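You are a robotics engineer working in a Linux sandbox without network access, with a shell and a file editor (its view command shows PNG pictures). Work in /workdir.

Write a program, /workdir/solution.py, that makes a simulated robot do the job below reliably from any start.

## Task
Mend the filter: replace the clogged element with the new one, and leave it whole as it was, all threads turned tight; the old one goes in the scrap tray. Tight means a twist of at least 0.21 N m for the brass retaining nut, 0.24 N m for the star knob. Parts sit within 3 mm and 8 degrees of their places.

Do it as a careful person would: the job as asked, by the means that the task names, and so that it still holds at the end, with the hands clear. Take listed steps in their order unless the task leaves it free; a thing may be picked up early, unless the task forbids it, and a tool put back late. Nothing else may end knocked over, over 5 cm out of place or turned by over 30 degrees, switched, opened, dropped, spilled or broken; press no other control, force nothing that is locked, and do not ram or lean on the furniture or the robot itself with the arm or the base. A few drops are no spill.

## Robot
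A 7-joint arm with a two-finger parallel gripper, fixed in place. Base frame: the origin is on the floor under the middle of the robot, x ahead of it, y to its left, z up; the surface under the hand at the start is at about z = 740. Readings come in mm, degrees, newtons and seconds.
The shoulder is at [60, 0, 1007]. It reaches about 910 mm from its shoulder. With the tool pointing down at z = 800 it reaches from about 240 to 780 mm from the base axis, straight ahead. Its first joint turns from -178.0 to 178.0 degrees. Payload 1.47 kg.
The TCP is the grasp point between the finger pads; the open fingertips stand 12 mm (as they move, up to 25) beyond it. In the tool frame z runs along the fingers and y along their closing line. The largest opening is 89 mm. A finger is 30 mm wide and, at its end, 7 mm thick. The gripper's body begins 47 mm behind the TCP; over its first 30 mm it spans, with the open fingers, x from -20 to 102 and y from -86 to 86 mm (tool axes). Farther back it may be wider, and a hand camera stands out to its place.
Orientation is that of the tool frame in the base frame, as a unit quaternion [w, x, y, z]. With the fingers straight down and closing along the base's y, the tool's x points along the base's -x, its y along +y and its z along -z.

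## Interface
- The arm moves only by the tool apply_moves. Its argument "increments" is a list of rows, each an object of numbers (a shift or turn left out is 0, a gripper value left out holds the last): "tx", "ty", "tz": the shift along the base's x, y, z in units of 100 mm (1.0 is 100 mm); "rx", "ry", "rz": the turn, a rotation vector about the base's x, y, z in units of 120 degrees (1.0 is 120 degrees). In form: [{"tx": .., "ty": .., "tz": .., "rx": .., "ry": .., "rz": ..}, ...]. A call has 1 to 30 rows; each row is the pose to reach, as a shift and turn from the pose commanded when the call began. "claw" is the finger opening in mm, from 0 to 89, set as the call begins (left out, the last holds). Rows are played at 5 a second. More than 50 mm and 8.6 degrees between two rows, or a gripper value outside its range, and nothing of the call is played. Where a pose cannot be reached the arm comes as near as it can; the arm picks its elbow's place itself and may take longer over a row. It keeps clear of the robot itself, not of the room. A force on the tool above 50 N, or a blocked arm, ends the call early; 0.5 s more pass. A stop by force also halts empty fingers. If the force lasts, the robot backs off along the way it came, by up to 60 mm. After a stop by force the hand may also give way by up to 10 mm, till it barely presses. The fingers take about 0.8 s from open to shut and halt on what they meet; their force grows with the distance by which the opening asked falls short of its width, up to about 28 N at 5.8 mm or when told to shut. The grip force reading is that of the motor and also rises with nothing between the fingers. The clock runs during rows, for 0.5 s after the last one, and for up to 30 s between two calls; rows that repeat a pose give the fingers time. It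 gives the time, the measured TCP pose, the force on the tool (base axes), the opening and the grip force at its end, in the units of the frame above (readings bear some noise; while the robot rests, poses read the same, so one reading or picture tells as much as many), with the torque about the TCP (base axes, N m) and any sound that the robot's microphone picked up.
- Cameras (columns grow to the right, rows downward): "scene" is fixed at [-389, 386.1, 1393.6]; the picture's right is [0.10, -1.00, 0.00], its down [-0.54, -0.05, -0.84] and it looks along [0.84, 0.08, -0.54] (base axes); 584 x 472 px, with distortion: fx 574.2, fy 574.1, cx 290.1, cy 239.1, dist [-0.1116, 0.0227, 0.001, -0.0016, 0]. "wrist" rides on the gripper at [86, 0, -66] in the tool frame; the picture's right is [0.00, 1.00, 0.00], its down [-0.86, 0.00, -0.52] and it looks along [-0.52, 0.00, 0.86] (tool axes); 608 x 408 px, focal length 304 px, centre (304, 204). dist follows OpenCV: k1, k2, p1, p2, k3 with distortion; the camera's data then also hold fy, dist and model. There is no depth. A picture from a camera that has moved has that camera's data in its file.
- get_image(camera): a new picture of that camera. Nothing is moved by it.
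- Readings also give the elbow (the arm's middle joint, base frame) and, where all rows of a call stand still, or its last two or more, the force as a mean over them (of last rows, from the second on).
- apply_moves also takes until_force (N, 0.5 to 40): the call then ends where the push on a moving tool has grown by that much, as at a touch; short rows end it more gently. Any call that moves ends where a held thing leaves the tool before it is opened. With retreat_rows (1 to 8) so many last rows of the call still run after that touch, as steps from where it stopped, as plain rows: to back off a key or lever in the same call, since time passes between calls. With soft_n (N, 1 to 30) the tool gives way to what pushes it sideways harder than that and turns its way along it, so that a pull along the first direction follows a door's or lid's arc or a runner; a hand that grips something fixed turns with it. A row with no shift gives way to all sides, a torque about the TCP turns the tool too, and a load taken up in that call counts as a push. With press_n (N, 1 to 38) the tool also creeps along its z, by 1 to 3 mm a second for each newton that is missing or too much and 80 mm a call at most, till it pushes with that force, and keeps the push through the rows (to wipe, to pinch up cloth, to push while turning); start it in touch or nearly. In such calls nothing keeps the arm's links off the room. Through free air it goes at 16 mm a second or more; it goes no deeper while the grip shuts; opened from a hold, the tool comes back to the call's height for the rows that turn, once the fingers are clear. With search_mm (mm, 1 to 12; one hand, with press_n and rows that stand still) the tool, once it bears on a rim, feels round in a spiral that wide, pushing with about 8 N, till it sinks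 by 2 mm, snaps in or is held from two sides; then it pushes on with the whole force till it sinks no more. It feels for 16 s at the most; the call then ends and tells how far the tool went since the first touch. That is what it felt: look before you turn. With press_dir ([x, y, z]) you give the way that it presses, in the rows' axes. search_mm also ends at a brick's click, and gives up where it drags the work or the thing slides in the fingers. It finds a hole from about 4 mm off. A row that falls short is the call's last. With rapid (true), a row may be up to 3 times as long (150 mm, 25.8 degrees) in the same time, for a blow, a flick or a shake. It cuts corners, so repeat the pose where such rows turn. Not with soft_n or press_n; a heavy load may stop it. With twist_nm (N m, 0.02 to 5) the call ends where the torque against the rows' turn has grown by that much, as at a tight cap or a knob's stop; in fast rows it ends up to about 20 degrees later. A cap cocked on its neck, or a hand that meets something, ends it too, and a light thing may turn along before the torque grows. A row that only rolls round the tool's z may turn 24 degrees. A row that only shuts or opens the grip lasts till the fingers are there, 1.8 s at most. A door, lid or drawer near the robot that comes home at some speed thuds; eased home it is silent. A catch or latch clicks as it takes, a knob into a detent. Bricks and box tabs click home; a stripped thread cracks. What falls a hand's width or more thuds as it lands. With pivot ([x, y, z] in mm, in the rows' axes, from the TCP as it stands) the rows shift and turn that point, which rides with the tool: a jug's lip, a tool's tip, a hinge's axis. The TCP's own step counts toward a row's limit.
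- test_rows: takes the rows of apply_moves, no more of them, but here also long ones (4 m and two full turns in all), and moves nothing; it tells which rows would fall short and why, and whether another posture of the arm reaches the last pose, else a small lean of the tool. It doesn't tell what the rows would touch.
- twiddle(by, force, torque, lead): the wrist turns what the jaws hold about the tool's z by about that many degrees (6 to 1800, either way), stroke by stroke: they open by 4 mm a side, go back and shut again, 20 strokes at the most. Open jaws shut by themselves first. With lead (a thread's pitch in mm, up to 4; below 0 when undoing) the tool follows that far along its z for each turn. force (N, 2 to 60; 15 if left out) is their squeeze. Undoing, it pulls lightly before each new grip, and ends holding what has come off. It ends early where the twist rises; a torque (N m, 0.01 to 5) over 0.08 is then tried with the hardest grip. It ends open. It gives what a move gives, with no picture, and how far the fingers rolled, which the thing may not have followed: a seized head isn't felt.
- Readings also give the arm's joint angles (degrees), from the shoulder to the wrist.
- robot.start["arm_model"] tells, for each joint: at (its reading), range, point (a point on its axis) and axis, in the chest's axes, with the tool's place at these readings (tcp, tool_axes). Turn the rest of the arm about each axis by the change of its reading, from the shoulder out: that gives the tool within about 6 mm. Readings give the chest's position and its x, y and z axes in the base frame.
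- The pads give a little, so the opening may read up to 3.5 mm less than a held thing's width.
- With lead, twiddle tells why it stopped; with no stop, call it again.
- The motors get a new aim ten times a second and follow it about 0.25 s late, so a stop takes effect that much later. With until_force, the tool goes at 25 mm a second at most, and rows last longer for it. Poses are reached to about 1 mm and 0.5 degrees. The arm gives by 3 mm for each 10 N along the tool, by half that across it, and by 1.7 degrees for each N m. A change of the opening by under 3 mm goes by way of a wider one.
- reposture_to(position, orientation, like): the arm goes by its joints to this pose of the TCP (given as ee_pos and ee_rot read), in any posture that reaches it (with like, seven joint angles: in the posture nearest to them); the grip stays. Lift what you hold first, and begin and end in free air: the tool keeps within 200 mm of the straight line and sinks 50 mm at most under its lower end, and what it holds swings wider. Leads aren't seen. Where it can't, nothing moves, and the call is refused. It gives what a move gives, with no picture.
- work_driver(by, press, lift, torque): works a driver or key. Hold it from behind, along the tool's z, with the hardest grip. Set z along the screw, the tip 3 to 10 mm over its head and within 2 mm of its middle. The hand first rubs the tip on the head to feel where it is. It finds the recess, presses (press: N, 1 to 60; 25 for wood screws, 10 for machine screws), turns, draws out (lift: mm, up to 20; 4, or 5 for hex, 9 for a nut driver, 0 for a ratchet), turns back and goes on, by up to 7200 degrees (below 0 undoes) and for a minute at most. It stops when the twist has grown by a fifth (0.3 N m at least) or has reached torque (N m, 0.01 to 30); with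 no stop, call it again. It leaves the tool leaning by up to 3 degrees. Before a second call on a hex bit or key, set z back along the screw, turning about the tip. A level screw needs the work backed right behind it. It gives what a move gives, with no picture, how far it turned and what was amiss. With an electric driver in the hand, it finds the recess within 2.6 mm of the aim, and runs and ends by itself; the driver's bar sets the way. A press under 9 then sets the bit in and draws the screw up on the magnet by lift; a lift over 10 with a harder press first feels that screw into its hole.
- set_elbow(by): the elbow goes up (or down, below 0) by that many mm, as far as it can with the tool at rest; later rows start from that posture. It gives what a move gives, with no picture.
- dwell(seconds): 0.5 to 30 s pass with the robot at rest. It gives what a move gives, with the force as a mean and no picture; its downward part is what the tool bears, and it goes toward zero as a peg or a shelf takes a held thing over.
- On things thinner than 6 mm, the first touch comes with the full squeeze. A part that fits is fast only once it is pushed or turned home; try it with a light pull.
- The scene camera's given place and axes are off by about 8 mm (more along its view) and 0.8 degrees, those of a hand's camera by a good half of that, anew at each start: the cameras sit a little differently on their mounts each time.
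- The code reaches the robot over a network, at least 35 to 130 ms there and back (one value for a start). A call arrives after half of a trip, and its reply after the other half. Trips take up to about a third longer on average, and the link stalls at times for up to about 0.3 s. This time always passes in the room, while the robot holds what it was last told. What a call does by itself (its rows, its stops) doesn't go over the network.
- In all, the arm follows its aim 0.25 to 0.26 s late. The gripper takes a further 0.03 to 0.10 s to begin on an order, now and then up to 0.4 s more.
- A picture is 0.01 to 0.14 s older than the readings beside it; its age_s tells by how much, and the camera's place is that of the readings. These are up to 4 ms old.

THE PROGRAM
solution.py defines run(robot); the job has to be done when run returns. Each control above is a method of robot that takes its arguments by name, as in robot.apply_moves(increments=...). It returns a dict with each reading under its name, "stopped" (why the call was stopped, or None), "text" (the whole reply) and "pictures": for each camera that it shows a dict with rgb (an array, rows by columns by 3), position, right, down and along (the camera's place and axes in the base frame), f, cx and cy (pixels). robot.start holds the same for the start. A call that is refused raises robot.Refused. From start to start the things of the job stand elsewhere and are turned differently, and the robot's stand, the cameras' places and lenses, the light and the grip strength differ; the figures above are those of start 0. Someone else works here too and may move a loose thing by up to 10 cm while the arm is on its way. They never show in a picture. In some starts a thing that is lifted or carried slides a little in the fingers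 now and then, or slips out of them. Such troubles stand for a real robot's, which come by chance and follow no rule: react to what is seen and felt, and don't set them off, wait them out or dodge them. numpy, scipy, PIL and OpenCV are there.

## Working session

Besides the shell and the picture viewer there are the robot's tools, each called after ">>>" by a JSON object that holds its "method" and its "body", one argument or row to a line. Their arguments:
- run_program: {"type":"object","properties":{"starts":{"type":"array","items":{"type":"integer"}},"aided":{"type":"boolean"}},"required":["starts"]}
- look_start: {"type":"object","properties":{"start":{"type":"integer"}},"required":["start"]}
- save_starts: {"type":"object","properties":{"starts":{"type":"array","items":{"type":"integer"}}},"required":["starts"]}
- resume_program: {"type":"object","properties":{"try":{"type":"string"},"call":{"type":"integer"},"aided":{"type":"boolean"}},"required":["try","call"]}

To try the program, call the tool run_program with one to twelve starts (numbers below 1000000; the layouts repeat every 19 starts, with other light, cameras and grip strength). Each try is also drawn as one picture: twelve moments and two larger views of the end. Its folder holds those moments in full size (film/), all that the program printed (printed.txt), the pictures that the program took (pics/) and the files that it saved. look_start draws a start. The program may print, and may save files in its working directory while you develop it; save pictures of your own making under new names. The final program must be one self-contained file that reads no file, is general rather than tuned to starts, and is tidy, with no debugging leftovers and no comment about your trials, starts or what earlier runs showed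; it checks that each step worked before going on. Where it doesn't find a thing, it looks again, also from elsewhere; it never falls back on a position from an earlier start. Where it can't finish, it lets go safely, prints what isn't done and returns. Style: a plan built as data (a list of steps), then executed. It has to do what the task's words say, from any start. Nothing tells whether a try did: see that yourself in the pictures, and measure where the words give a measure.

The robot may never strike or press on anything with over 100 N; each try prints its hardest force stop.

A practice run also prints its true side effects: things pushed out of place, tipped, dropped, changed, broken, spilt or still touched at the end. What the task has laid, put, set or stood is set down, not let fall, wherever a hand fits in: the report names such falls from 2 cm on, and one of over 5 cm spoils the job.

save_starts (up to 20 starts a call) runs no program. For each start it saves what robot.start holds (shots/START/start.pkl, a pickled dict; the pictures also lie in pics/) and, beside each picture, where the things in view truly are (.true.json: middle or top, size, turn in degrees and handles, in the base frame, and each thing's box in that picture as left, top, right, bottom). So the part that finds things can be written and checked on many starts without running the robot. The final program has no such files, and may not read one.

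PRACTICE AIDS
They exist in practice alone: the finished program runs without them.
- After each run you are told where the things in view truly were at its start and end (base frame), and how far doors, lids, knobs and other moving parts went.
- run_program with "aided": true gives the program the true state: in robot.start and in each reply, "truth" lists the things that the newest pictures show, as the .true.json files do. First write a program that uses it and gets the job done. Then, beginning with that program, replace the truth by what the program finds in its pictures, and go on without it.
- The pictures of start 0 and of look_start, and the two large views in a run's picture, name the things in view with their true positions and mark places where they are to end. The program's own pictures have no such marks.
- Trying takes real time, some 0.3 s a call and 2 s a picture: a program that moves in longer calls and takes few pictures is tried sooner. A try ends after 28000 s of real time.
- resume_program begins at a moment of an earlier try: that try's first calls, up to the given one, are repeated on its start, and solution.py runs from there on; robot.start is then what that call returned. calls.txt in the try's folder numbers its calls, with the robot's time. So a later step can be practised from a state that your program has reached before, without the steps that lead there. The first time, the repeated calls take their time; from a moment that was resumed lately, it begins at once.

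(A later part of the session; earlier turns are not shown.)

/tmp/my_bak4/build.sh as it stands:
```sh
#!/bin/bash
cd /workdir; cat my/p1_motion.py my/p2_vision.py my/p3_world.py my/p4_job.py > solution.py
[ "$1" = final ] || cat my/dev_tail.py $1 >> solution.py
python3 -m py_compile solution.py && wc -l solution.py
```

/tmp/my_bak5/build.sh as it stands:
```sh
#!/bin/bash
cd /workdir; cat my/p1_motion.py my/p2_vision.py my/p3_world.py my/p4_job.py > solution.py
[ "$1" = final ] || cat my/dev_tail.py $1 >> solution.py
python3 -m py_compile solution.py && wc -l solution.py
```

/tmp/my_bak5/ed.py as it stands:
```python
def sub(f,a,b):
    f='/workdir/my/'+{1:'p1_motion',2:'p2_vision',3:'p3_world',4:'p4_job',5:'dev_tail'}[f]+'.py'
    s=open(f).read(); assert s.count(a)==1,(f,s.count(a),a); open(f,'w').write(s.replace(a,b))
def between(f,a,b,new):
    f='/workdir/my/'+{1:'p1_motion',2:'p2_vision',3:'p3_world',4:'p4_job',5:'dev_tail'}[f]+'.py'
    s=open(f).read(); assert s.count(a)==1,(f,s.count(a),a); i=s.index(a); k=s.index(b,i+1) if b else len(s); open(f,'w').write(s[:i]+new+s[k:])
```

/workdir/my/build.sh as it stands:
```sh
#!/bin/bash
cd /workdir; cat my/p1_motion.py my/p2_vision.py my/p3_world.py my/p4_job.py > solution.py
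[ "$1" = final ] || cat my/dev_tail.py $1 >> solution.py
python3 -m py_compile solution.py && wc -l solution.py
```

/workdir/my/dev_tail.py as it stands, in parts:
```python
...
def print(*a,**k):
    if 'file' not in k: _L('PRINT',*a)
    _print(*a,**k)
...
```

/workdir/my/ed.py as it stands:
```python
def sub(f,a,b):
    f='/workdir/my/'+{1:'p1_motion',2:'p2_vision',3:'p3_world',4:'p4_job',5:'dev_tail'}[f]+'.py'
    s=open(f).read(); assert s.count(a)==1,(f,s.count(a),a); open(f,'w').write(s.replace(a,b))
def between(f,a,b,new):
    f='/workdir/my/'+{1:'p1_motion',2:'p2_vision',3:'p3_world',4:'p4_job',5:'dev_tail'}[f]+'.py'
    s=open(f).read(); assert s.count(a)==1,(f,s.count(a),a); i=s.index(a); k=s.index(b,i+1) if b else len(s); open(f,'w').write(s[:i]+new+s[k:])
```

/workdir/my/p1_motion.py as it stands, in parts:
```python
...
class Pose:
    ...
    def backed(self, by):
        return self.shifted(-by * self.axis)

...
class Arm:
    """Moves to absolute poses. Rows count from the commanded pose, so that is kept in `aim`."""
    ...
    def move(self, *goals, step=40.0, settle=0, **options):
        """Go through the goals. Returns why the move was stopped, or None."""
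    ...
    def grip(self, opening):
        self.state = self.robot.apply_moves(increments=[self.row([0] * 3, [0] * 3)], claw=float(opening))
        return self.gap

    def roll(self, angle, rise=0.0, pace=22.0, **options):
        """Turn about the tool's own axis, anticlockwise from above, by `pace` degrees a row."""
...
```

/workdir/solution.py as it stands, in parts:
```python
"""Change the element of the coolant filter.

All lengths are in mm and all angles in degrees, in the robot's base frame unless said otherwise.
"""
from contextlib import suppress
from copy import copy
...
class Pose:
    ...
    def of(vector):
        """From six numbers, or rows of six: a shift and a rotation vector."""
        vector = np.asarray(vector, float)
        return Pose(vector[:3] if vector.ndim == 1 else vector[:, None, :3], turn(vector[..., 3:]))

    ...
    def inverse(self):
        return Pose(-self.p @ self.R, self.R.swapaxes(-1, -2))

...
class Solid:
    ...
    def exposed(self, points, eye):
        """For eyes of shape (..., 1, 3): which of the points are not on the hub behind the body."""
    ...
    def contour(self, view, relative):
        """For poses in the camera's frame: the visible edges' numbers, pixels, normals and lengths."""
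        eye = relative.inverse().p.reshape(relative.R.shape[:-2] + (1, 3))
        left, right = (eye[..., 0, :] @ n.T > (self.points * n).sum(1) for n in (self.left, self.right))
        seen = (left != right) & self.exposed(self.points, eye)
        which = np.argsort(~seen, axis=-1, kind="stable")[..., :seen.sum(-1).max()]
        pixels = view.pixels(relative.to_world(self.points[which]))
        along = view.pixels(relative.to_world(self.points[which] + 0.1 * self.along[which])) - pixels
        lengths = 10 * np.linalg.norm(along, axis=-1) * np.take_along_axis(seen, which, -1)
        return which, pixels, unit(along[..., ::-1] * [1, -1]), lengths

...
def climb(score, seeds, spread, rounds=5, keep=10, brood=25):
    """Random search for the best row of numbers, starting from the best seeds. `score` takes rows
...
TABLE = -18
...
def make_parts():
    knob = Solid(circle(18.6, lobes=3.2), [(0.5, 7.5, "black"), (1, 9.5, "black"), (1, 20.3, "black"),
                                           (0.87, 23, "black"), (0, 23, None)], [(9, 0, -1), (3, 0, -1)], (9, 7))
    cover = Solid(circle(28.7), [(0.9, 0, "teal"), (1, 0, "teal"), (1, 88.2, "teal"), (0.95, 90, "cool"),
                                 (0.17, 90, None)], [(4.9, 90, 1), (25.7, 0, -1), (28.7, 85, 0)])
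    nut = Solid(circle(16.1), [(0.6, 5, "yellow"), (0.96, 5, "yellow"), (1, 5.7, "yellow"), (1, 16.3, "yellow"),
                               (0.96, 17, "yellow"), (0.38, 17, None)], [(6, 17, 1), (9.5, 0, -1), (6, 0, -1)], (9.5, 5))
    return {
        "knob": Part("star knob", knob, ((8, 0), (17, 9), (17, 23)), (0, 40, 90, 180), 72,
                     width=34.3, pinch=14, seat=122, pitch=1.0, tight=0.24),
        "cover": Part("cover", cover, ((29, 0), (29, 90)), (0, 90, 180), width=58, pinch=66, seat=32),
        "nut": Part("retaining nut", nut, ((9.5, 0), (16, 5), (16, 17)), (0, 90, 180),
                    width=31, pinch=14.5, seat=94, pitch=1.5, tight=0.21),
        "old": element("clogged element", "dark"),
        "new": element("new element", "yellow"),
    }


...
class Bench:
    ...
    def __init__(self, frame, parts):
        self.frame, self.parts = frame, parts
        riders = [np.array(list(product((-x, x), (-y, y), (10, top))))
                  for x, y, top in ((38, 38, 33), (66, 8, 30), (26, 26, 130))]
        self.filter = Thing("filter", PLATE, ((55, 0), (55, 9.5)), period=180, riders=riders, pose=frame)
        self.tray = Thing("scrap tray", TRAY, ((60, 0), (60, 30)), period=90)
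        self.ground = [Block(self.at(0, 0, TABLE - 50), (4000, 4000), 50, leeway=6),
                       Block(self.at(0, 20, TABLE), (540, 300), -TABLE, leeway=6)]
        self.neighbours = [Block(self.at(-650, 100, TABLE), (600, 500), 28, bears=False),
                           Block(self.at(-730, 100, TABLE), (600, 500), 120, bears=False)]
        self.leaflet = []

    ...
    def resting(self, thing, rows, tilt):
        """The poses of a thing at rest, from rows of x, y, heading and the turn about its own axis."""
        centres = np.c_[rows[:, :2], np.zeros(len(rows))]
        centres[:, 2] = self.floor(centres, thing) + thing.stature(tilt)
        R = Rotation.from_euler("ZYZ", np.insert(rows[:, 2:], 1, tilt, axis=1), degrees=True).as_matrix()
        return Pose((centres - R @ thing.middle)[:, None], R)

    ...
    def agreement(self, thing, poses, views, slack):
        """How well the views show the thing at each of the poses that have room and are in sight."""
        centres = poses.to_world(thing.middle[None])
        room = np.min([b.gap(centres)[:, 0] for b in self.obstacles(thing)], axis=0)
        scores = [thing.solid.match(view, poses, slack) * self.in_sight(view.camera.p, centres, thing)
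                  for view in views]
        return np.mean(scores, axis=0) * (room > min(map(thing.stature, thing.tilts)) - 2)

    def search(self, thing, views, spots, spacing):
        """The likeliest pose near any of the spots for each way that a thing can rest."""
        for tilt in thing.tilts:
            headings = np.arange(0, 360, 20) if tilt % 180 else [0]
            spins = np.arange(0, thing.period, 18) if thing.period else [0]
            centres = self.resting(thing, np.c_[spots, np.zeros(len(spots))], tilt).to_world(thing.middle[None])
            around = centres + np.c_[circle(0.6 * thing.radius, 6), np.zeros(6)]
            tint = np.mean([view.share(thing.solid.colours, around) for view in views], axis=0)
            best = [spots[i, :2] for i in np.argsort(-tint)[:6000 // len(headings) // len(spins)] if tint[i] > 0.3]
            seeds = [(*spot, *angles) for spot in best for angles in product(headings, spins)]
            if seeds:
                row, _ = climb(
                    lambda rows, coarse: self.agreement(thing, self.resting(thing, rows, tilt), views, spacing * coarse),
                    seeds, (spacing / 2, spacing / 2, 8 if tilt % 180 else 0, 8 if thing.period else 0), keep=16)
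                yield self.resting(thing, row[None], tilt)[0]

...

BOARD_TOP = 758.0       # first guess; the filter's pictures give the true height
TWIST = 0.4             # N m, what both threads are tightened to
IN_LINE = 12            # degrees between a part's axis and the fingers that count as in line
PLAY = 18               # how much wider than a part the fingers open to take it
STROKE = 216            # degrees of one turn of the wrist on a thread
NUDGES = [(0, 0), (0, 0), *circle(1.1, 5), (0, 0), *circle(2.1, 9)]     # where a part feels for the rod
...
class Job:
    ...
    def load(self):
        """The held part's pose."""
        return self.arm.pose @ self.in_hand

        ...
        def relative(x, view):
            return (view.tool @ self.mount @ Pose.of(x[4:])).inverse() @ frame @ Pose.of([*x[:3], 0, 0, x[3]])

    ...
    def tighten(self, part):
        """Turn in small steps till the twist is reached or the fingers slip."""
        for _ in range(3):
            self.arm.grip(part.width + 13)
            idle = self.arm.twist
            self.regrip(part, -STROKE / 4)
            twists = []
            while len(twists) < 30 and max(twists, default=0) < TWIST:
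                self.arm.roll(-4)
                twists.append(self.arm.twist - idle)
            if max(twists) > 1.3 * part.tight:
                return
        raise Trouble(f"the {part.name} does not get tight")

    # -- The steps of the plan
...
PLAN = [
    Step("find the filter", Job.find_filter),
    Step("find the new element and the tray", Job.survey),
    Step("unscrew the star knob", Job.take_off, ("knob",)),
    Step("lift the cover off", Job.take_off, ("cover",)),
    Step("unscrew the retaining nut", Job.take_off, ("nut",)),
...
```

```bash
cd /workdir; cat my/p1_motion.py > solution.py; cat >> solution.py <<'E'

def run(robot):
    arm=Arm(robot)
    for i in range(45):
        arm.roll(-2); s=arm.state
        print(i,s['wrist_torque'],s['ft_force'],s['finger_gap'],s['grip_force'],round(s['joint angles'][6],1),s['stopped'],[l for l in s['text'].split('\n') if 'sound' in l or 'crack' in l or 'hear' in l])
    arm.grip(50); arm.move(arm.aim.backed(60))
E
```

```text
(no output)
```

>>> {"method": "resume_program", "body": {
  "try": "020_start0",
  "call": 451,
  "aided": true
}}

```text
start 0: the program ran to its end; ended at 834 s after 49 calls; force stops 0; side effects: none; picture: runs/021_start0/film.png
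truly, at the start (base frame, mm): element middle [252.0, 593.0, 786.0], turned -9.0 degrees; filter cover middle [240.0, 453.0, 835.0], turned -45.0 degrees; star knob middle [240.0, 453.0, 891.0], turned -45.0 degrees; scrap tray top [445.0, 382.0, 762.0], turned -45.0 degrees; filter head middle [240.0, 453.0, 829.0], turned -45.0 degrees; filter kit board middle [255.0, 467.0, 749.0], turned -45.0 degrees; scrap tray middle [445.0, 382.0, 773.0], turned -45.0 degrees
truly, at the end (base frame, mm): element middle [241.0, 452.0, 824.0], turned 54.0 degrees; filter cover middle [159.0, 626.0, 787.0], turned -66.0 degrees; brass retaining nut middle [240.0, 453.0, 860.0], turned 108.0 degrees; star knob middle [366.0, 510.0, 769.0], turned 60.0 degrees; clogged element middle [446.0, 382.0, 790.0], turned -135.0 degrees; scrap tray top [445.0, 382.0, 762.0], turned -45.0 degrees; filter head middle [240.0, 453.0, 829.0], turned -45.0 degrees; filter kit board middle [255.0, 467.0, 749.0], turned -45.0 degrees; scrap tray middle [445.0, 382.0, 773.0], turned -45.0 degrees; filter leaflet middle [449.0, 749.0, 873.0], turned -33.0 degrees; knurled collet nut middle [42.0, 792.0, 752.0], turned 135.0 degrees; knurled collet nut middle [89.0, 839.0, 752.0], turned 135.0 degrees
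] [-0.9, 0.0, 0.2] 0.0 22.8 169.0 None []
6 [0.0, 0.0, -0.01] [0.5, 0.2, -0.3] 0.0 22.7 170.8 None []
7 [0.0, -0.03, 0.0] [0.2, -0.7, 0.1] 0.0 22.6 172.7 None []
8 [0.01, 0.02, 0.01] [0.1, -0.5, 0.1] 0.0 22.5 174.7 None []
9 [-0.01, -0.02, -0.01] [0.6, -0.5, 0.2] 0.0 22.4 175.2 None []
10 [0.03, -0.02, 0.02] [-0.2, 0.6, -0.8] 0.0 22.7 175.1 None []
11 [0.01, 0.03, 0.03] [-0.2, 0.4, 0.4] 0.0 22.7 174.8 None []
12 [-0.03, 0.0, 0.0] [1.3, -0.1, -0.9] 0.0 22.9 174.8 None []
13 [-0.02, 0.05, -0.02] [0.3, -0.2, -0.2] 0.0 22.6 175.2 None []
14 [0.03, 0.0, -0.03] [-0.4, -0.2, 0.3] 0.0 22.7 174.8 None []
15 [0.0, 0.0, 0.01] [-0.1, -0.3, -0.4] 0.0 23.0 175.2 None []
16 [0.03, 0.02, 0.03] [-0.2, -1.0, 0.0] 0.0 22.8 174.9 None []
17 [-0.01, -0.04, 0.01] [0.4, -0.3, -0.5] 0.0 22.4 174.8 None []
18 [-0.01, 0.0, 0.02] [-0.3, 0.4, -0.6] 0.0 23.3 175.1 None []
19 [0.01, -0.03, 0.03] [0.7, 0.7, -0.5] 0.0 22.6 175.2 None []
20 [-0.04, -0.02, 0.03] [-0.2, -0.2, 0.4] 0.0 23.1 175.1 None []
21 [-0.01, 0.01, -0.01] [-0.3, 0.8, -0.3] 0.0 23.0 175.0 None []
22 [-0.01, 0.0, 0.01] [-0.5, -0.2, 0.2] 0.0 22.6 175.4 None []
23 [-0.03, 0.0, 0.02] [0.0, -0.1, 0.9] 0.0 23.3 175.3 None []
24 [0.0, -0.01, -0.03] [-0.2, -0.1, 0.7] 0.0 22.2 175.4 None []
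25 [0.04, 0.02, 0.0] [0.2, -0.1, 0.9] 0.0 22.8 175.3 None []
26 [0.01, -0.04, 0.0] [0.0, -0.6, 1.3] 0.0 22.6 175.4 None []
27 [0.0, 0.01, 0.01] [-0.3, 0.5, 0.0] 0.0 21.9 175.4 None []
28 [0.02, -0.01, -0.03] [-0.3, -0.3, -0.5] 0.0 22.5 175.4 None []
29 [0.05, 0.01, -0.03] [-0.2, 0.0, 0.3] 0.0 23.0 175.4 None []
30 [0.02, -0.02, 0.01] [0.0, 1.2, -0.8] 0.0 22.5 175.4 None []
31 [-0.03, 0.05, -0.01] [-0.1, -0.7, 0.2] 0.0 22.8 175.4 None []
32 [0.03, -0.05, -0.03] [-0.3, -0.8, 0.3] 0.0 23.1 175.4 None []
33 [0.01, -0.01, -0.01] [-0.1, 0.0, -0.1] 0.0 22.5 175.4 None []
34 [0.01, 0.0, 0.01] [-0.3, -0.4, 0.9] 0.0 22.6 175.4 None []
35 [0.0, 0.0, -0.05] [-0.5, -0.4, 0.6] 0.0 22.8 175.4 None []
36 [0.0, 0.01, 0.0] [-0.8, 0.3, 0.3] 0.0 23.0 175.4 None []
37 [-0.05, 0.02, 0.0] [0.0, -0.1, 0.4] 0.0 22.5 175.4 None []
38 [-0.02, 0.0, 0.0] [-0.2, 0.6, 0.1] 0.0 23.0 175.4 None []
39 [-0.02, -0.01, 0.01] [0.4, 0.0, -0.1] 0.0 22.9 175.4 None []
40 [0.03, 0.01, 0.02] [-0.1, -0.6, 0.6] 0.0 22.2 175.4 None []
41 [-0.05, 0.02, -0.01] [-1.1, -0.5, 0.5] 0.0 23.3 175.4 None []
42 [0.01, 0.02, -0.03] [-0.5, -0.4, 0.8] 0.0 22.5 175.4 None []
43 [0.01, -0.01, 0.0] [0.7, -0.1, 0.7] 0.0 23.2 175.4 None []
44 [-0.03, 0.05, -0.01] [-0.5, -0.1, -1.0] 0.0 22.8 175.4 None []
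```

```bash
cd /workdir; grep -n "twist_nm': 0.12\| tw " runs/020_start2/log.txt | cut -c1-120
```

```text
118:[287 t518] stroke nut -216 {'pace': 22, 'twist_nm': 0.12} False h 100.9 F [-1.3  4.3  0.4] T 0.05 gap 32.1
119:[292 t527] stroke nut -216 {'pace': 22, 'twist_nm': 0.12} False h 100.0 F [-0.3  0.4 -0.1] T 0.04 gap 32.0
120:[297 t536] stroke nut -216 {'pace': 22, 'twist_nm': 0.12} False h 99.1 F [ 0.2 -0.1  0.4] T -0.01 gap 31.5
121:[302 t544] stroke nut -216 {'pace': 22, 'twist_nm': 0.12} False h 98.2 F [-1.8  1.9 -0.1] T 0.02 gap 31.2
122:[307 t553] stroke nut -216 {'pace': 22, 'twist_nm': 0.12} False h 97.3 F [-0.3  0.3 -0.7] T 0.01 gap 31.5
123:[312 t562] stroke nut -216 {'pace': 22, 'twist_nm': 0.12} False h 96.4 F [ 0.2 -2.9  3. ] T 0.0 gap 32.0
124:[317 t574] stroke nut -216 {'pace': 8, 'twist_nm': 0.12} False h 95.5 F [-0.5  0.3 -0.3] T 0.0 gap 31.5
125:[322 t587] stroke nut -216 {'pace': 8, 'twist_nm': 0.12} False h 94.6 F [ 0.8  1.1 -1.9] T -0.02 gap 31.5
126:[327 t600] stroke nut -216 {'pace': 8, 'twist_nm': 0.12} False h 94.0 F [ 1.9 -1.7  1. ] T 0.02 gap 31.1
127:[332 t606]   CALL apply_moves {'twist_nm': 0.12} [311.6, 381.3, 881.7] F [1.1, -1.4, 0.2] T -0.04 gap 31.4 | stopped
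128:[332 t607] stroke nut -216 {'pace': 8, 'twist_nm': 0.12} True h 94.0 F [ 1.1 -1.4  0.2] T -0.04 gap 31.4
129:[337 t613]   tw 0.14
130:[338 t614]   tw 0.23
131:[339 t614]   tw 0.2
132:[340 t615]   tw 0.16
133:[341 t616]   tw 0.16
134:[342 t617]   tw 0.08
135:[343 t618]   tw 0.31
136:[344 t618]   tw 0.39
137:[345 t619]   tw 0.47
172:[409 t716] stroke knob -216 {'pace': 22, 'twist_nm': 0.12} False h 125.8 F [-3.8  3.   2.1] T 0.06 gap 33.8
173:[414 t726] stroke knob -216 {'pace': 22, 'twist_nm': 0.12} False h 125.2 F [0.1 1.1 0.4] T 0.0 gap 33.7
174:[419 t734] stroke knob -216 {'pace': 22, 'twist_nm': 0.12} False h 124.6 F [0.3 3.  1.8] T 0.03 gap 34.3
175:[424 t743] stroke knob -216 {'pace': 22, 'twist_nm': 0.12} False h 124.0 F [0.8 0.4 0.5] T 0.01 gap 34.3
176:[429 t751] stroke knob -216 {'pace': 22, 'twist_nm': 0.12} False h 123.4 F [-0.4  1.1  0.5] T 0.02 gap 34.1
177:[434 t763] stroke knob -216 {'pace': 8, 'twist_nm': 0.12} False h 122.8 F [-0.7 -0.2  1.1] T -0.01 gap 34.1
178:[439 t776] stroke knob -216 {'pace': 8, 'twist_nm': 0.12} False h 122.2 F [ 2.7  0.8 -0.2] T 0.04 gap 34.1
179:[444 t788] stroke knob -216 {'pace': 8, 'twist_nm': 0.12} False h 122.0 F [-0.2 -4.1 -0.5] T 0.02 gap 33.9
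180:[449 t800] stroke knob -216 {'pace': 8, 'twist_nm': 0.12} False h 122.0 F [-0.6 -0.5  0.2] T 0.01 gap 34.0
181:[454 t806]   CALL apply_moves {'twist_nm': 0.12} [310.6, 381.1, 909.0] F [0.0, -0.1, -0.2] T -0.02 gap 34.0 | stoppe
182:[454 t807] stroke knob -216 {'pace': 8, 'twist_nm': 0.12} True h 122.0 F [ 0.  -0.1 -0.2] T -0.02 gap 34.0
183:[459 t813]   tw 0.17
184:[460 t814]   tw 0.09
185:[461 t814]   tw 0.21
186:[462 t815]   tw 0.11
187:[463 t816]   tw 0.21
188:[464 t817]   tw 0.37
189:[465 t817]   tw 0.46
```

>>> {"method": "resume_program", "body": {
  "try": "020_start2",
  "call": 336,
  "aided": true
}}

```text
start 2: the program ran to its end; ended at 648 s after 47 calls; force stops 0; side effects: none; picture: runs/022_start2/film.png
truly, at the start (base frame, mm): element middle [328.0, 691.0, 760.0], turned -44.0 degrees; filter cover middle [311.0, 382.0, 835.0], turned -45.0 degrees; star knob middle [311.0, 382.0, 891.0], turned -45.0 degrees; scrap tray top [516.0, 311.0, 762.0], turned -45.0 degrees; filter head middle [311.0, 382.0, 829.0], turned -45.0 degrees; filter kit board middle [325.0, 396.0, 749.0], turned -45.0 degrees
truly, at the end (base frame, mm): element middle [310.0, 381.0, 824.0], turned -151.0 degrees; filter cover middle [421.0, 457.0, 803.0], turned -129.0 degrees; brass retaining nut middle [311.0, 381.0, 860.0], turned 122.0 degrees; star knob middle [218.0, 502.0, 769.0], turned 73.0 degrees; clogged element middle [517.0, 311.0, 790.0], turned -146.0 degrees; scrap tray top [516.0, 311.0, 762.0], turned -45.0 degrees; filter head middle [311.0, 381.0, 829.0], turned -45.0 degrees; filter kit board middle [325.0, 396.0, 749.0], turned -45.0 degrees; scrap tray middle [516.0, 311.0, 773.0], turned -45.0 degrees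; filter leaflet middle [561.0, 662.0, 873.0], turned -42.0 degrees; knurled collet nut middle [113.0, 721.0, 752.0], turned 135.0 degrees
4.1, 2.2, 0.5] 32.0 28.3 -40.3 None []
6 [0.04, -0.14, 0.15] [1.4, 2.1, 2.1] 31.6 28.2 -38.7 None []
7 [0.02, 0.03, 0.15] [0.9, 1.0, 4.0] 31.6 28.5 -36.2 None []
8 [0.03, 0.02, 0.06] [0.4, 0.6, 3.4] 30.9 27.8 -34.2 None []
9 [-0.02, 0.07, 0.05] [2.3, 1.7, 2.5] 30.9 28.0 -32.4 None []
10 [-0.04, -0.02, 0.14] [1.8, -1.4, 3.9] 31.0 27.5 -30.6 None []
11 [-0.05, -0.03, 0.25] [1.5, 0.8, 5.3] 31.0 28.3 -28.5 None []
12 [-0.02, 0.01, 0.25] [-0.1, -0.8, 5.6] 31.0 28.0 -26.7 None []
13 [0.02, -0.01, 0.3] [0.7, 0.1, 3.4] 31.0 28.1 -25.0 None []
14 [0.0, -0.01, 0.36] [0.4, 0.3, 3.3] 31.3 28.1 -22.9 None []
15 [0.05, 0.03, 0.42] [0.8, 0.3, 3.1] 31.3 27.8 -21.1 None []
16 [0.0, -0.01, 0.45] [1.1, 0.4, 3.3] 31.3 27.8 -19.2 None []
17 [-0.03, 0.01, 0.36] [-0.1, -0.7, 3.6] 31.3 28.3 -17.3 None []
18 [-0.01, -0.06, 0.42] [1.4, 0.9, 3.3] 31.5 27.5 -15.3 None []
19 [0.0, -0.04, 0.37] [2.8, 0.9, 0.3] 31.5 28.0 -13.2 None []
20 [-0.01, -0.05, 0.31] [1.0, -1.1, 1.0] 31.5 28.0 -10.9 None []
21 [-0.01, -0.13, 0.35] [2.1, -0.2, 0.3] 32.1 27.4 -8.6 None []
22 [0.05, -0.07, 0.2] [2.5, -0.2, 0.5] 32.1 28.1 -6.8 None []
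23 [0.07, 0.09, 0.3] [4.1, -0.6, 0.3] 32.1 27.7 -4.9 None []
24 [-0.14, -0.24, 0.22] [2.2, -1.9, 0.0] 32.1 27.6 -2.9 None []
25 [-0.01, -0.02, 0.24] [2.8, -1.4, 0.6] 32.1 27.7 -0.7 None []
26 [0.01, -0.09, 0.17] [2.3, -1.1, 0.9] 31.8 27.7 1.1 None []
27 [-0.09, -0.14, 0.15] [3.4, -2.0, 1.4] 31.8 28.0 3.7 None []
28 [-0.09, -0.12, 0.06] [2.6, -2.7, -0.3] 31.2 28.3 5.8 None []
29 [0.04, -0.04, 0.03] [2.0, -0.4, -0.6] 31.2 28.1 7.5 None []
30 [-0.03, -0.08, 0.24] [4.5, -0.6, 0.1] 30.8 27.9 9.4 None []
31 [0.03, 0.04, 0.39] [0.1, -1.2, 2.0] 30.8 27.5 10.9 None []
32 [0.02, 0.02, 0.37] [0.9, -1.6, 2.7] 31.4 28.1 13.1 None []
33 [-0.18, -0.09, 0.41] [0.7, -2.2, 3.7] 31.4 28.3 14.9 None []
34 [0.0, -0.07, 0.4] [1.9, -0.5, 0.2] 31.6 27.9 16.9 None []
35 [0.01, -0.06, 0.39] [3.0, -0.9, 0.8] 31.6 27.8 18.6 None []
36 [-0.07, -0.03, 0.3] [1.8, -1.1, 1.0] 31.6 27.4 20.8 None []
37 [-0.12, -0.05, 0.32] [0.9, -2.9, 0.7] 31.8 27.9 22.6 None []
38 [-0.03, -0.07, 0.33] [3.4, -1.8, -0.8] 31.8 28.4 25.1 None []
39 [0.01, 0.0, 0.32] [1.8, -1.4, 0.0] 31.8 27.7 27.0 None []
40 [-0.07, -0.02, 0.22] [0.8, -3.8, 0.6] 31.8 27.8 29.6 None []
41 [-0.13, -0.09, 0.18] [0.7, -1.0, 0.9] 31.8 27.3 30.8 None []
42 [-0.03, -0.02, 0.19] [0.5, -0.2, -0.6] 31.8 28.1 32.8 None []
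43 [-0.01, -0.03, 0.19] [0.2, -0.5, -0.4] 31.8 27.8 35.0 None []
44 [-0.03, -0.09, 0.03] [0.1, -0.1, 0.8] 31.2 27.6 37.0 None []
```

>>> {"method": "resume_program", "body": {
  "try": "020_start2",
  "call": 458,
  "aided": true
}}

```text
start 2: the program ran to its end; ended at 849 s after 47 calls; force stops 0; side effects: none; picture: runs/023_start2/film.png
truly, at the start (base frame, mm): element middle [328.0, 691.0, 760.0], turned -44.0 degrees; filter cover middle [311.0, 382.0, 835.0], turned -45.0 degrees; star knob middle [311.0, 382.0, 891.0], turned -45.0 degrees; scrap tray top [516.0, 311.0, 762.0], turned -45.0 degrees; filter head middle [311.0, 382.0, 829.0], turned -45.0 degrees; filter kit board middle [325.0, 396.0, 749.0], turned -45.0 degrees
truly, at the end (base frame, mm): filter cover middle [312.0, 381.0, 835.0], turned -46.0 degrees; star knob middle [311.0, 381.0, 891.0], turned 64.0 degrees; clogged element middle [517.0, 311.0, 790.0], turned -146.0 degrees; scrap tray top [516.0, 311.0, 762.0], turned -45.0 degrees; filter head middle [311.0, 381.0, 829.0], turned -45.0 degrees; filter kit board middle [325.0, 396.0, 749.0], turned -45.0 degrees; scrap tray middle [516.0, 311.0, 773.0], turned -45.0 degrees; filter leaflet middle [561.0, 662.0, 873.0], turned -42.0 degrees
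, 0.25] [2.9, 0.4, -0.4] 34.4 27.9 -11.4 None []
6 [0.01, 0.03, 0.23] [2.8, -0.2, 0.0] 34.4 27.6 -9.5 None []
7 [0.16, -0.04, 0.14] [4.2, -1.3, 0.9] 34.4 28.1 -7.3 None []
8 [-0.05, 0.01, 0.33] [2.2, -1.2, 1.8] 34.4 28.0 -5.7 None []
9 [0.03, 0.15, 0.31] [2.7, -1.1, 1.1] 34.4 27.8 -3.6 None []
10 [0.04, 0.13, 0.26] [3.3, -1.5, 2.7] 34.4 28.4 -2.0 None []
11 [-0.02, 0.16, 0.31] [3.3, 1.3, 1.7] 34.4 27.6 0.1 None []
12 [-0.07, -0.06, 0.45] [2.6, -3.3, 3.1] 34.4 28.1 2.0 None []
13 [-0.09, -0.12, 0.47] [3.3, -2.0, 3.5] 34.4 27.9 4.3 None []
14 [0.03, 0.12, 0.32] [4.0, -1.1, 2.2] 33.8 28.0 6.1 None []
15 [-0.18, -0.21, 0.5] [4.6, 0.1, 1.7] 33.8 27.8 8.1 None []
16 [-0.17, -0.18, 0.54] [3.7, 0.3, 0.6] 33.8 27.9 10.1 None []
17 [0.13, 0.2, 0.54] [4.0, -0.3, 0.4] 33.8 27.9 12.0 None []
18 [-0.2, -0.18, 0.41] [3.0, -1.0, 1.7] 34.4 28.0 13.8 None []
19 [0.09, -0.17, 0.54] [3.5, -1.4, 0.7] 34.4 28.0 15.8 None []
20 [0.09, 0.08, 0.64] [4.1, -1.6, 0.9] 34.4 28.3 17.6 None []
21 [0.01, 0.04, 0.64] [3.3, -0.9, 2.0] 34.4 27.7 19.8 None []
22 [0.11, 0.04, 0.68] [3.9, -0.2, -0.4] 34.4 28.1 21.8 None []
23 [-0.12, -0.11, 0.68] [2.1, -1.5, 1.7] 34.4 28.0 23.6 None []
24 [0.06, -0.07, 0.52] [2.2, -2.4, 0.0] 34.4 27.4 25.5 None []
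25 [-0.04, 0.04, 0.89] [0.1, -0.7, 0.4] 34.4 27.7 27.4 None []
26 [-0.15, -0.02, 0.64] [-0.2, -3.8, 1.0] 34.9 27.4 29.6 None []
27 [-0.1, 0.04, 0.68] [0.1, -2.2, -0.7] 34.9 28.0 31.6 None []
28 [-0.05, -0.06, 0.6] [2.1, -1.3, 2.4] 35.2 28.1 33.7 None []
29 [-0.02, 0.0, 0.63] [2.4, -2.1, 0.6] 35.2 27.4 35.8 None []
30 [0.03, -0.05, 0.53] [2.7, -2.8, 1.1] 35.8 28.0 37.9 None []
31 [-0.01, 0.02, 0.58] [1.3, -1.0, 0.0] 35.8 28.1 39.8 None []
32 [0.09, 0.16, 0.45] [-0.3, -0.4, -0.5] 36.0 28.4 41.6 None []
33 [-0.01, -0.04, 0.49] [0.1, -0.2, 0.4] 36.0 27.6 44.1 None []
34 [-0.03, -0.02, 0.45] [1.1, -1.0, 1.9] 36.0 27.3 46.0 None []
35 [-0.05, -0.02, 0.35] [1.1, -0.5, 3.2] 36.0 27.5 48.1 None []
36 [-0.03, -0.02, 0.36] [-0.1, -0.5, 2.8] 36.0 28.1 50.0 None []
37 [-0.06, -0.02, 0.34] [0.8, 0.4, 0.9] 35.7 27.8 52.1 None []
38 [0.03, 0.01, 0.28] [0.9, 0.1, -0.7] 35.7 27.2 54.2 None []
39 [0.02, -0.01, 0.26] [-0.5, 0.2, 1.4] 35.2 28.5 56.2 None []
40 [-0.06, -0.05, 0.19] [-0.4, -1.2, 1.3] 35.2 27.5 58.2 None []
41 [0.06, 0.05, 0.08] [-1.4, -0.7, 0.7] 34.7 27.9 60.2 None []
42 [-0.06, -0.03, 0.27] [-0.4, -0.1, 0.4] 34.3 27.8 62.0 None []
43 [0.13, 0.05, 0.54] [0.9, -0.4, 0.3] 34.3 27.9 63.6 None []
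44 [0.08, -0.03, 0.61] [0.5, -0.8, -0.4] 34.3 28.3 65.3 None []
```

```bash
cd /workdir; paste <(cut -c1-75 runs/022_start2/printed.txt) <(cut -c1-75 runs/023_start2/printed.txt)
```

```text
0 [0.04, -0.12, 0.08] [2.5, 1.8, 0.7] 32.0 27.8 -50.1 None []	0 [0.04, -0.01, 0.1] [-1.1, -4.3, 3.4] 34.4 27.8 -21.4 None []
1 [0.01, -0.15, 0.08] [2.6, 1.2, 0.2] 32.0 27.7 -48.3 None []	1 [-0.03, 0.04, 0.13] [1.8, -1.5, 1.3] 34.4 27.6 -19.5 None []
2 [-0.03, 0.07, 0.12] [3.1, 1.9, 0.8] 32.0 27.5 -46.3 None []	2 [-0.01, 0.04, 0.17] [1.8, -1.6, 1.7] 34.4 27.9 -17.4 None []
3 [0.02, -0.22, 0.13] [2.3, -0.5, 1.7] 32.0 28.2 -44.1 None []	3 [-0.03, 0.01, 0.11] [0.7, -0.4, 0.1] 34.4 27.4 -15.6 None []
4 [-0.02, 0.06, 0.13] [2.4, -1.0, 1.2] 32.0 28.0 -42.3 None []	4 [0.04, 0.06, 0.15] [0.6, -0.1, -0.5] 34.4 27.6 -13.4 None []
5 [0.03, 0.03, 0.14] [4.1, 2.2, 0.5] 32.0 28.3 -40.3 None []	5 [-0.03, -0.08, 0.25] [2.9, 0.4, -0.4] 34.4 27.9 -11.4 None []
6 [0.04, -0.14, 0.15] [1.4, 2.1, 2.1] 31.6 28.2 -38.7 None []	6 [0.01, 0.03, 0.23] [2.8, -0.2, 0.0] 34.4 27.6 -9.5 None []
7 [0.02, 0.03, 0.15] [0.9, 1.0, 4.0] 31.6 28.5 -36.2 None []	7 [0.16, -0.04, 0.14] [4.2, -1.3, 0.9] 34.4 28.1 -7.3 None []
8 [0.03, 0.02, 0.06] [0.4, 0.6, 3.4] 30.9 27.8 -34.2 None []	8 [-0.05, 0.01, 0.33] [2.2, -1.2, 1.8] 34.4 28.0 -5.7 None []
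9 [-0.02, 0.07, 0.05] [2.3, 1.7, 2.5] 30.9 28.0 -32.4 None []	9 [0.03, 0.15, 0.31] [2.7, -1.1, 1.1] 34.4 27.8 -3.6 None []
10 [-0.04, -0.02, 0.14] [1.8, -1.4, 3.9] 31.0 27.5 -30.6 None []	10 [0.04, 0.13, 0.26] [3.3, -1.5, 2.7] 34.4 28.4 -2.0 None []
11 [-0.05, -0.03, 0.25] [1.5, 0.8, 5.3] 31.0 28.3 -28.5 None []	11 [-0.02, 0.16, 0.31] [3.3, 1.3, 1.7] 34.4 27.6 0.1 None []
12 [-0.02, 0.01, 0.25] [-0.1, -0.8, 5.6] 31.0 28.0 -26.7 None []	12 [-0.07, -0.06, 0.45] [2.6, -3.3, 3.1] 34.4 28.1 2.0 None []
13 [0.02, -0.01, 0.3] [0.7, 0.1, 3.4] 31.0 28.1 -25.0 None []	13 [-0.09, -0.12, 0.47] [3.3, -2.0, 3.5] 34.4 27.9 4.3 None []
14 [0.0, -0.01, 0.36] [0.4, 0.3, 3.3] 31.3 28.1 -22.9 None []	14 [0.03, 0.12, 0.32] [4.0, -1.1, 2.2] 33.8 28.0 6.1 None []
15 [0.05, 0.03, 0.42] [0.8, 0.3, 3.1] 31.3 27.8 -21.1 None []	15 [-0.18, -0.21, 0.5] [4.6, 0.1, 1.7] 33.8 27.8 8.1 None []
16 [0.0, -0.01, 0.45] [1.1, 0.4, 3.3] 31.3 27.8 -19.2 None []	16 [-0.17, -0.18, 0.54] [3.7, 0.3, 0.6] 33.8 27.9 10.1 None []
17 [-0.03, 0.01, 0.36] [-0.1, -0.7, 3.6] 31.3 28.3 -17.3 None []	17 [0.13, 0.2, 0.54] [4.0, -0.3, 0.4] 33.8 27.9 12.0 None []
18 [-0.01, -0.06, 0.42] [1.4, 0.9, 3.3] 31.5 27.5 -15.3 None []	18 [-0.2, -0.18, 0.41] [3.0, -1.0, 1.7] 34.4 28.0 13.8 None []
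19 [0.0, -0.04, 0.37] [2.8, 0.9, 0.3] 31.5 28.0 -13.2 None []	19 [0.09, -0.17, 0.54] [3.5, -1.4, 0.7] 34.4 28.0 15.8 None []
20 [-0.01, -0.05, 0.31] [1.0, -1.1, 1.0] 31.5 28.0 -10.9 None []	20 [0.09, 0.08, 0.64] [4.1, -1.6, 0.9] 34.4 28.3 17.6 None []
21 [-0.01, -0.13, 0.35] [2.1, -0.2, 0.3] 32.1 27.4 -8.6 None []	21 [0.01, 0.04, 0.64] [3.3, -0.9, 2.0] 34.4 27.7 19.8 None []
22 [0.05, -0.07, 0.2] [2.5, -0.2, 0.5] 32.1 28.1 -6.8 None []	22 [0.11, 0.04, 0.68] [3.9, -0.2, -0.4] 34.4 28.1 21.8 None []
23 [0.07, 0.09, 0.3] [4.1, -0.6, 0.3] 32.1 27.7 -4.9 None []	23 [-0.12, -0.11, 0.68] [2.1, -1.5, 1.7] 34.4 28.0 23.6 None []
24 [-0.14, -0.24, 0.22] [2.2, -1.9, 0.0] 32.1 27.6 -2.9 None []	24 [0.06, -0.07, 0.52] [2.2, -2.4, 0.0] 34.4 27.4 25.5 None []
25 [-0.01, -0.02, 0.24] [2.8, -1.4, 0.6] 32.1 27.7 -0.7 None []	25 [-0.04, 0.04, 0.89] [0.1, -0.7, 0.4] 34.4 27.7 27.4 None []
26 [0.01, -0.09, 0.17] [2.3, -1.1, 0.9] 31.8 27.7 1.1 None []	26 [-0.15, -0.02, 0.64] [-0.2, -3.8, 1.0] 34.9 27.4 29.6 None []
27 [-0.09, -0.14, 0.15] [3.4, -2.0, 1.4] 31.8 28.0 3.7 None []	27 [-0.1, 0.04, 0.68] [0.1, -2.2, -0.7] 34.9 28.0 31.6 None []
28 [-0.09, -0.12, 0.06] [2.6, -2.7, -0.3] 31.2 28.3 5.8 None []	28 [-0.05, -0.06, 0.6] [2.1, -1.3, 2.4] 35.2 28.1 33.7 None []
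29 [0.04, -0.04, 0.03] [2.0, -0.4, -0.6] 31.2 28.1 7.5 None []	29 [-0.02, 0.0, 0.63] [2.4, -2.1, 0.6] 35.2 27.4 35.8 None []
30 [-0.03, -0.08, 0.24] [4.5, -0.6, 0.1] 30.8 27.9 9.4 None []	30 [0.03, -0.05, 0.53] [2.7, -2.8, 1.1] 35.8 28.0 37.9 None []
31 [0.03, 0.04, 0.39] [0.1, -1.2, 2.0] 30.8 27.5 10.9 None []	31 [-0.01, 0.02, 0.58] [1.3, -1.0, 0.0] 35.8 28.1 39.8 None []
32 [0.02, 0.02, 0.37] [0.9, -1.6, 2.7] 31.4 28.1 13.1 None []	32 [0.09, 0.16, 0.45] [-0.3, -0.4, -0.5] 36.0 28.4 41.6 None []
33 [-0.18, -0.09, 0.41] [0.7, -2.2, 3.7] 31.4 28.3 14.9 None []	33 [-0.01, -0.04, 0.49] [0.1, -0.2, 0.4] 36.0 27.6 44.1 None []
34 [0.0, -0.07, 0.4] [1.9, -0.5, 0.2] 31.6 27.9 16.9 None []	34 [-0.03, -0.02, 0.45] [1.1, -1.0, 1.9] 36.0 27.3 46.0 None []
35 [0.01, -0.06, 0.39] [3.0, -0.9, 0.8] 31.6 27.8 18.6 None []	35 [-0.05, -0.02, 0.35] [1.1, -0.5, 3.2] 36.0 27.5 48.1 None []
36 [-0.07, -0.03, 0.3] [1.8, -1.1, 1.0] 31.6 27.4 20.8 None []	36 [-0.03, -0.02, 0.36] [-0.1, -0.5, 2.8] 36.0 28.1 50.0 None []
37 [-0.12, -0.05, 0.32] [0.9, -2.9, 0.7] 31.8 27.9 22.6 None []	37 [-0.06, -0.02, 0.34] [0.8, 0.4, 0.9] 35.7 27.8 52.1 None []
38 [-0.03, -0.07, 0.33] [3.4, -1.8, -0.8] 31.8 28.4 25.1 None []	38 [0.03, 0.01, 0.28] [0.9, 0.1, -0.7] 35.7 27.2 54.2 None []
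39 [0.01, 0.0, 0.32] [1.8, -1.4, 0.0] 31.8 27.7 27.0 None []	39 [0.02, -0.01, 0.26] [-0.5, 0.2, 1.4] 35.2 28.5 56.2 None []
40 [-0.07, -0.02, 0.22] [0.8, -3.8, 0.6] 31.8 27.8 29.6 None []	40 [-0.06, -0.05, 0.19] [-0.4, -1.2, 1.3] 35.2 27.5 58.2 None []
41 [-0.13, -0.09, 0.18] [0.7, -1.0, 0.9] 31.8 27.3 30.8 None []	41 [0.06, 0.05, 0.08] [-1.4, -0.7, 0.7] 34.7 27.9 60.2 None []
42 [-0.03, -0.02, 0.19] [0.5, -0.2, -0.6] 31.8 28.1 32.8 None []	42 [-0.06, -0.03, 0.27] [-0.4, -0.1, 0.4] 34.3 27.8 62.0 None []
43 [-0.01, -0.03, 0.19] [0.2, -0.5, -0.4] 31.8 27.8 35.0 None []	43 [0.13, 0.05, 0.54] [0.9, -0.4, 0.3] 34.3 27.9 63.6 None []
44 [-0.03, -0.09, 0.03] [0.1, -0.1, 0.8] 31.2 27.6 37.0 None []	44 [0.08, -0.03, 0.61] [0.5, -0.8, -0.4] 34.3 28.3 65.3 None []
```

```bash
cd /workdir; python3 - <<'E'
exec(open('my/ed.py').read())
sub(2,'''        eye = relative.inverse().p
        areas = np.maximum(eye[:, 0] @ self.areas.T - (self.faces * self.areas).sum(1), 0) * self.exposed(self.faces, eye)
''','''        eye = relative.inverse().p
        areas = np.maximum(eye[:, 0] @ self.areas.T - (self.faces * self.areas).sum(1), 0)
        areas *= self.exposed(self.faces, eye)
''')
sub(3,'''                               (0.96, 17, "yellow"), (0.38, 17, None)], [(6, 17, 1), (9.5, 0, -1), (6, 0, -1)], (9.5, 5))''',
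'''                               (0.96, 17, "yellow"), (0.38, 17, None)],
                [(6, 17, 1), (9.5, 0, -1), (6, 0, -1)], (9.5, 5))''')
sub(3,'''        """The likeliest pose near any of the spots for each way that a thing can rest."""
        for tilt''','''        """The likeliest pose near any of the spots for each way that a thing can rest."""
        def score(rows, coarse):
            return self.agreement(thing, self.resting(thing, rows, tilt), views, spacing * coarse)

        for tilt''')
sub(3,'''                row, _ = climb(
                    lambda rows, coarse: self.agreement(thing, self.resting(thing, rows, tilt), views, spacing * coarse),
                    seeds, (spacing / 2, spacing / 2, 8 if tilt % 180 else 0, 8 if thing.period else 0), keep=16)
''','''                spread = (spacing / 2, spacing / 2, 8 if tilt % 180 else 0, 8 if thing.period else 0)
                row, _ = climb(score, seeds, spread, keep=16)
''')
sub(3,'''        self.neighbours = [''','''        # The table to the left of the board belongs to other work and is kept clear of.
        self.neighbours = [''')
sub(4,'''BOARD_TOP = 758.0       # first guess; the filter's pictures give the true height''','''BOARD_TOP = 740.0 - TABLE   # a first guess; the filter's pictures give the true height''')
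sub(4,'''TWIST = 0.4             # N m, what both threads are tightened to
IN_LINE = 12            # degrees between a part's axis and the fingers that count as in line
PLAY = 18               # how much wider than a part the fingers open to take it
STROKE = 216            # degrees''','''TWIST = 0.4                 # N m, what both threads are tightened to
IN_LINE = 12                # degrees between a part's axis and the fingers that count as in line
PLAY = 18                   # how much wider than a part the fingers open to take it
STROKE = 216                # degrees''')
sub(1,'''"""Change the element of the coolant filter.

''','''"""Change the element of the coolant filter.

The steps are listed in PLAN at the end of this file. Things are located by fitting models of them
to the hand camera's pictures; seats and threads are found by touch and by the wrist's torque.
''')
E
my/build.sh final; awk 'length>120{print FILENAME": "FNR": "length}' solution.py; python3 - <<'E'
import ast,re,collections
s=open('/workdir/solution.py').read(); t=ast.parse(s)
names=collections.Counter()
for n in ast.walk(t):
    if isinstance(n,ast.Name) and isinstance(n.ctx,ast.Load): names[n.id]+=1
    if isinstance(n,ast.Attribute) and isinstance(n.ctx,ast.Load): names[n.attr]+=1
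for n in ast.walk(t):
    if isinstance(n,(ast.FunctionDef,ast.ClassDef)) and not names[n.name] and not n.name.startswith('__'): print('unused def',n.name)
    if isinstance(n,ast.alias) and not names[n.asname or n.name]: print('unused import',n.name)
    if isinstance(n,ast.Name) and isinstance(n.ctx,ast.Store) and not names[n.id] and n.id!='_': print('unused name',n.id,n.lineno)
    if isinstance(n,ast.Attribute) and isinstance(n.ctx,ast.Store) and not names[n.attr]: print('unused attr',n.attr,n.lineno)
    if isinstance(n,ast.FunctionDef):
        used={m.id for m in ast.walk(n) if isinstance(m,ast.Name) and isinstance(m.ctx,ast.Load)}
        for a in n.args.args:
            if a.arg not in used and a.arg!='self': print('unused arg',n.name,a.arg)
        for m in ast.walk(n):
            if isinstance(m,ast.Name) and isinstance(m.ctx,ast.Store) and m.id not in used and m.id!='_': print('unused local',n.name,m.id)
print(re.findall(r'.*(?:open\(|truth|pickle|print\().*',s))
E
grep -n "#" solution.py | grep -v "\-----"; python3 - <<'E'
import pickle,glob
print(sorted(round(max(r[7] for r in pickle.load(open(f,'rb'))),1) for f in glob.glob('/workdir/runs/01[589]*/trace.pkl')+glob.glob('/workdir/runs/020*/trace.pkl')))
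E
```

```text
1595 solution.py
unused def run
['            print(f"{step.aim}: {trouble}")', '            print("Not done: " + "; ".join(left.aim for left in PLAN[i:]))', '    print("The filter has its new element and both threads are tight.")']
17:# Geometry
192:# The arm
317:# Pictures, and fitting solids to them
560:# The things of the job. Heights count from the kit board's top.
566:# Scores from which a thing counts as seen: where it is known to be, in a new place, and beyond doubt.
582:    hull: tuple                 # (radius, height) of the rims that it can rest on
583:    tilts: tuple = (0,)         # of its axis when it rests
584:    period: int = 0             # the turn about its axis after which it looks the same; 0 if round
585:    riders: tuple = ()          # corners of convex bodies on it that hide part of its solid
645:    width: float = 0            # between the jaws
646:    pinch: float = 0            # where on its axis the pads bear
647:    seat: float = 0             # height of its foot when fitted
648:    pitch: float = 0            # of its thread
649:    tight: float = 0            # the least twist, N m
721:        # The table to the left of the board belongs to other work and is kept clear of.
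801:    # -- Finding things in pictures
928:# The job
931:BOARD_TOP = 740.0 - TABLE   # a first guess; the filter's pictures give the true height
932:TWIST = 0.4                 # N m, what both threads are tightened to
933:IN_LINE = 12                # degrees between a part's axis and the fingers that count as in line
934:PLAY = 18                   # how much wider than a part the fingers open to take it
935:STROKE = 216                # degrees of one turn of the wrist on a thread
936:NUDGES = [(0, 0), (0, 0), *circle(1.1, 5), (0, 0), *circle(2.1, 9)]     # where a part feels for the rod
950:        self.held = None        # the part in the hand
951:        self.in_hand = None     # its pose in the tool's frame
958:    # -- Moving
1002:    # -- Looking
1104:    # -- Finding the filter
1163:    # -- Picking up and setting down
1325:    # -- Putting a part on the rod
1377:    # -- Threads
1453:    # -- The steps of the plan
1521:    # -- When a step goes wrong
[28.4, 28.4, 28.5, 28.5, 28.6, 28.6, 28.6, 28.6, 28.6, 28.6, 28.6, 28.6, 28.6, 28.6, 28.7, 28.7, 28.7, 28.7, 28.7, 28.8, 28.8, 28.8, 28.8, 28.8, 28.8, 28.8, 28.8]
```

```bash
cd /workdir; python3 - <<'E'
exec(open('my/ed.py').read())
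sub(4,'''            if max(twists) > 1.3 * part.tight:
                return
''','''            if max(twists) > 1.3 * part.tight:
                print(f"The {part.name} is turned tight, to {max(twists):.2f} N m.")
                return
''')
E
my/build.sh final; md5sum solution.py; cp solution.py /tmp/final_v1.py; rm -rf /tmp/my_bak6; cp -r my /tmp/my_bak6
```

```text
1596 solution.py
9a0f033166e205e09d69b892e89a5afd  solution.py
```

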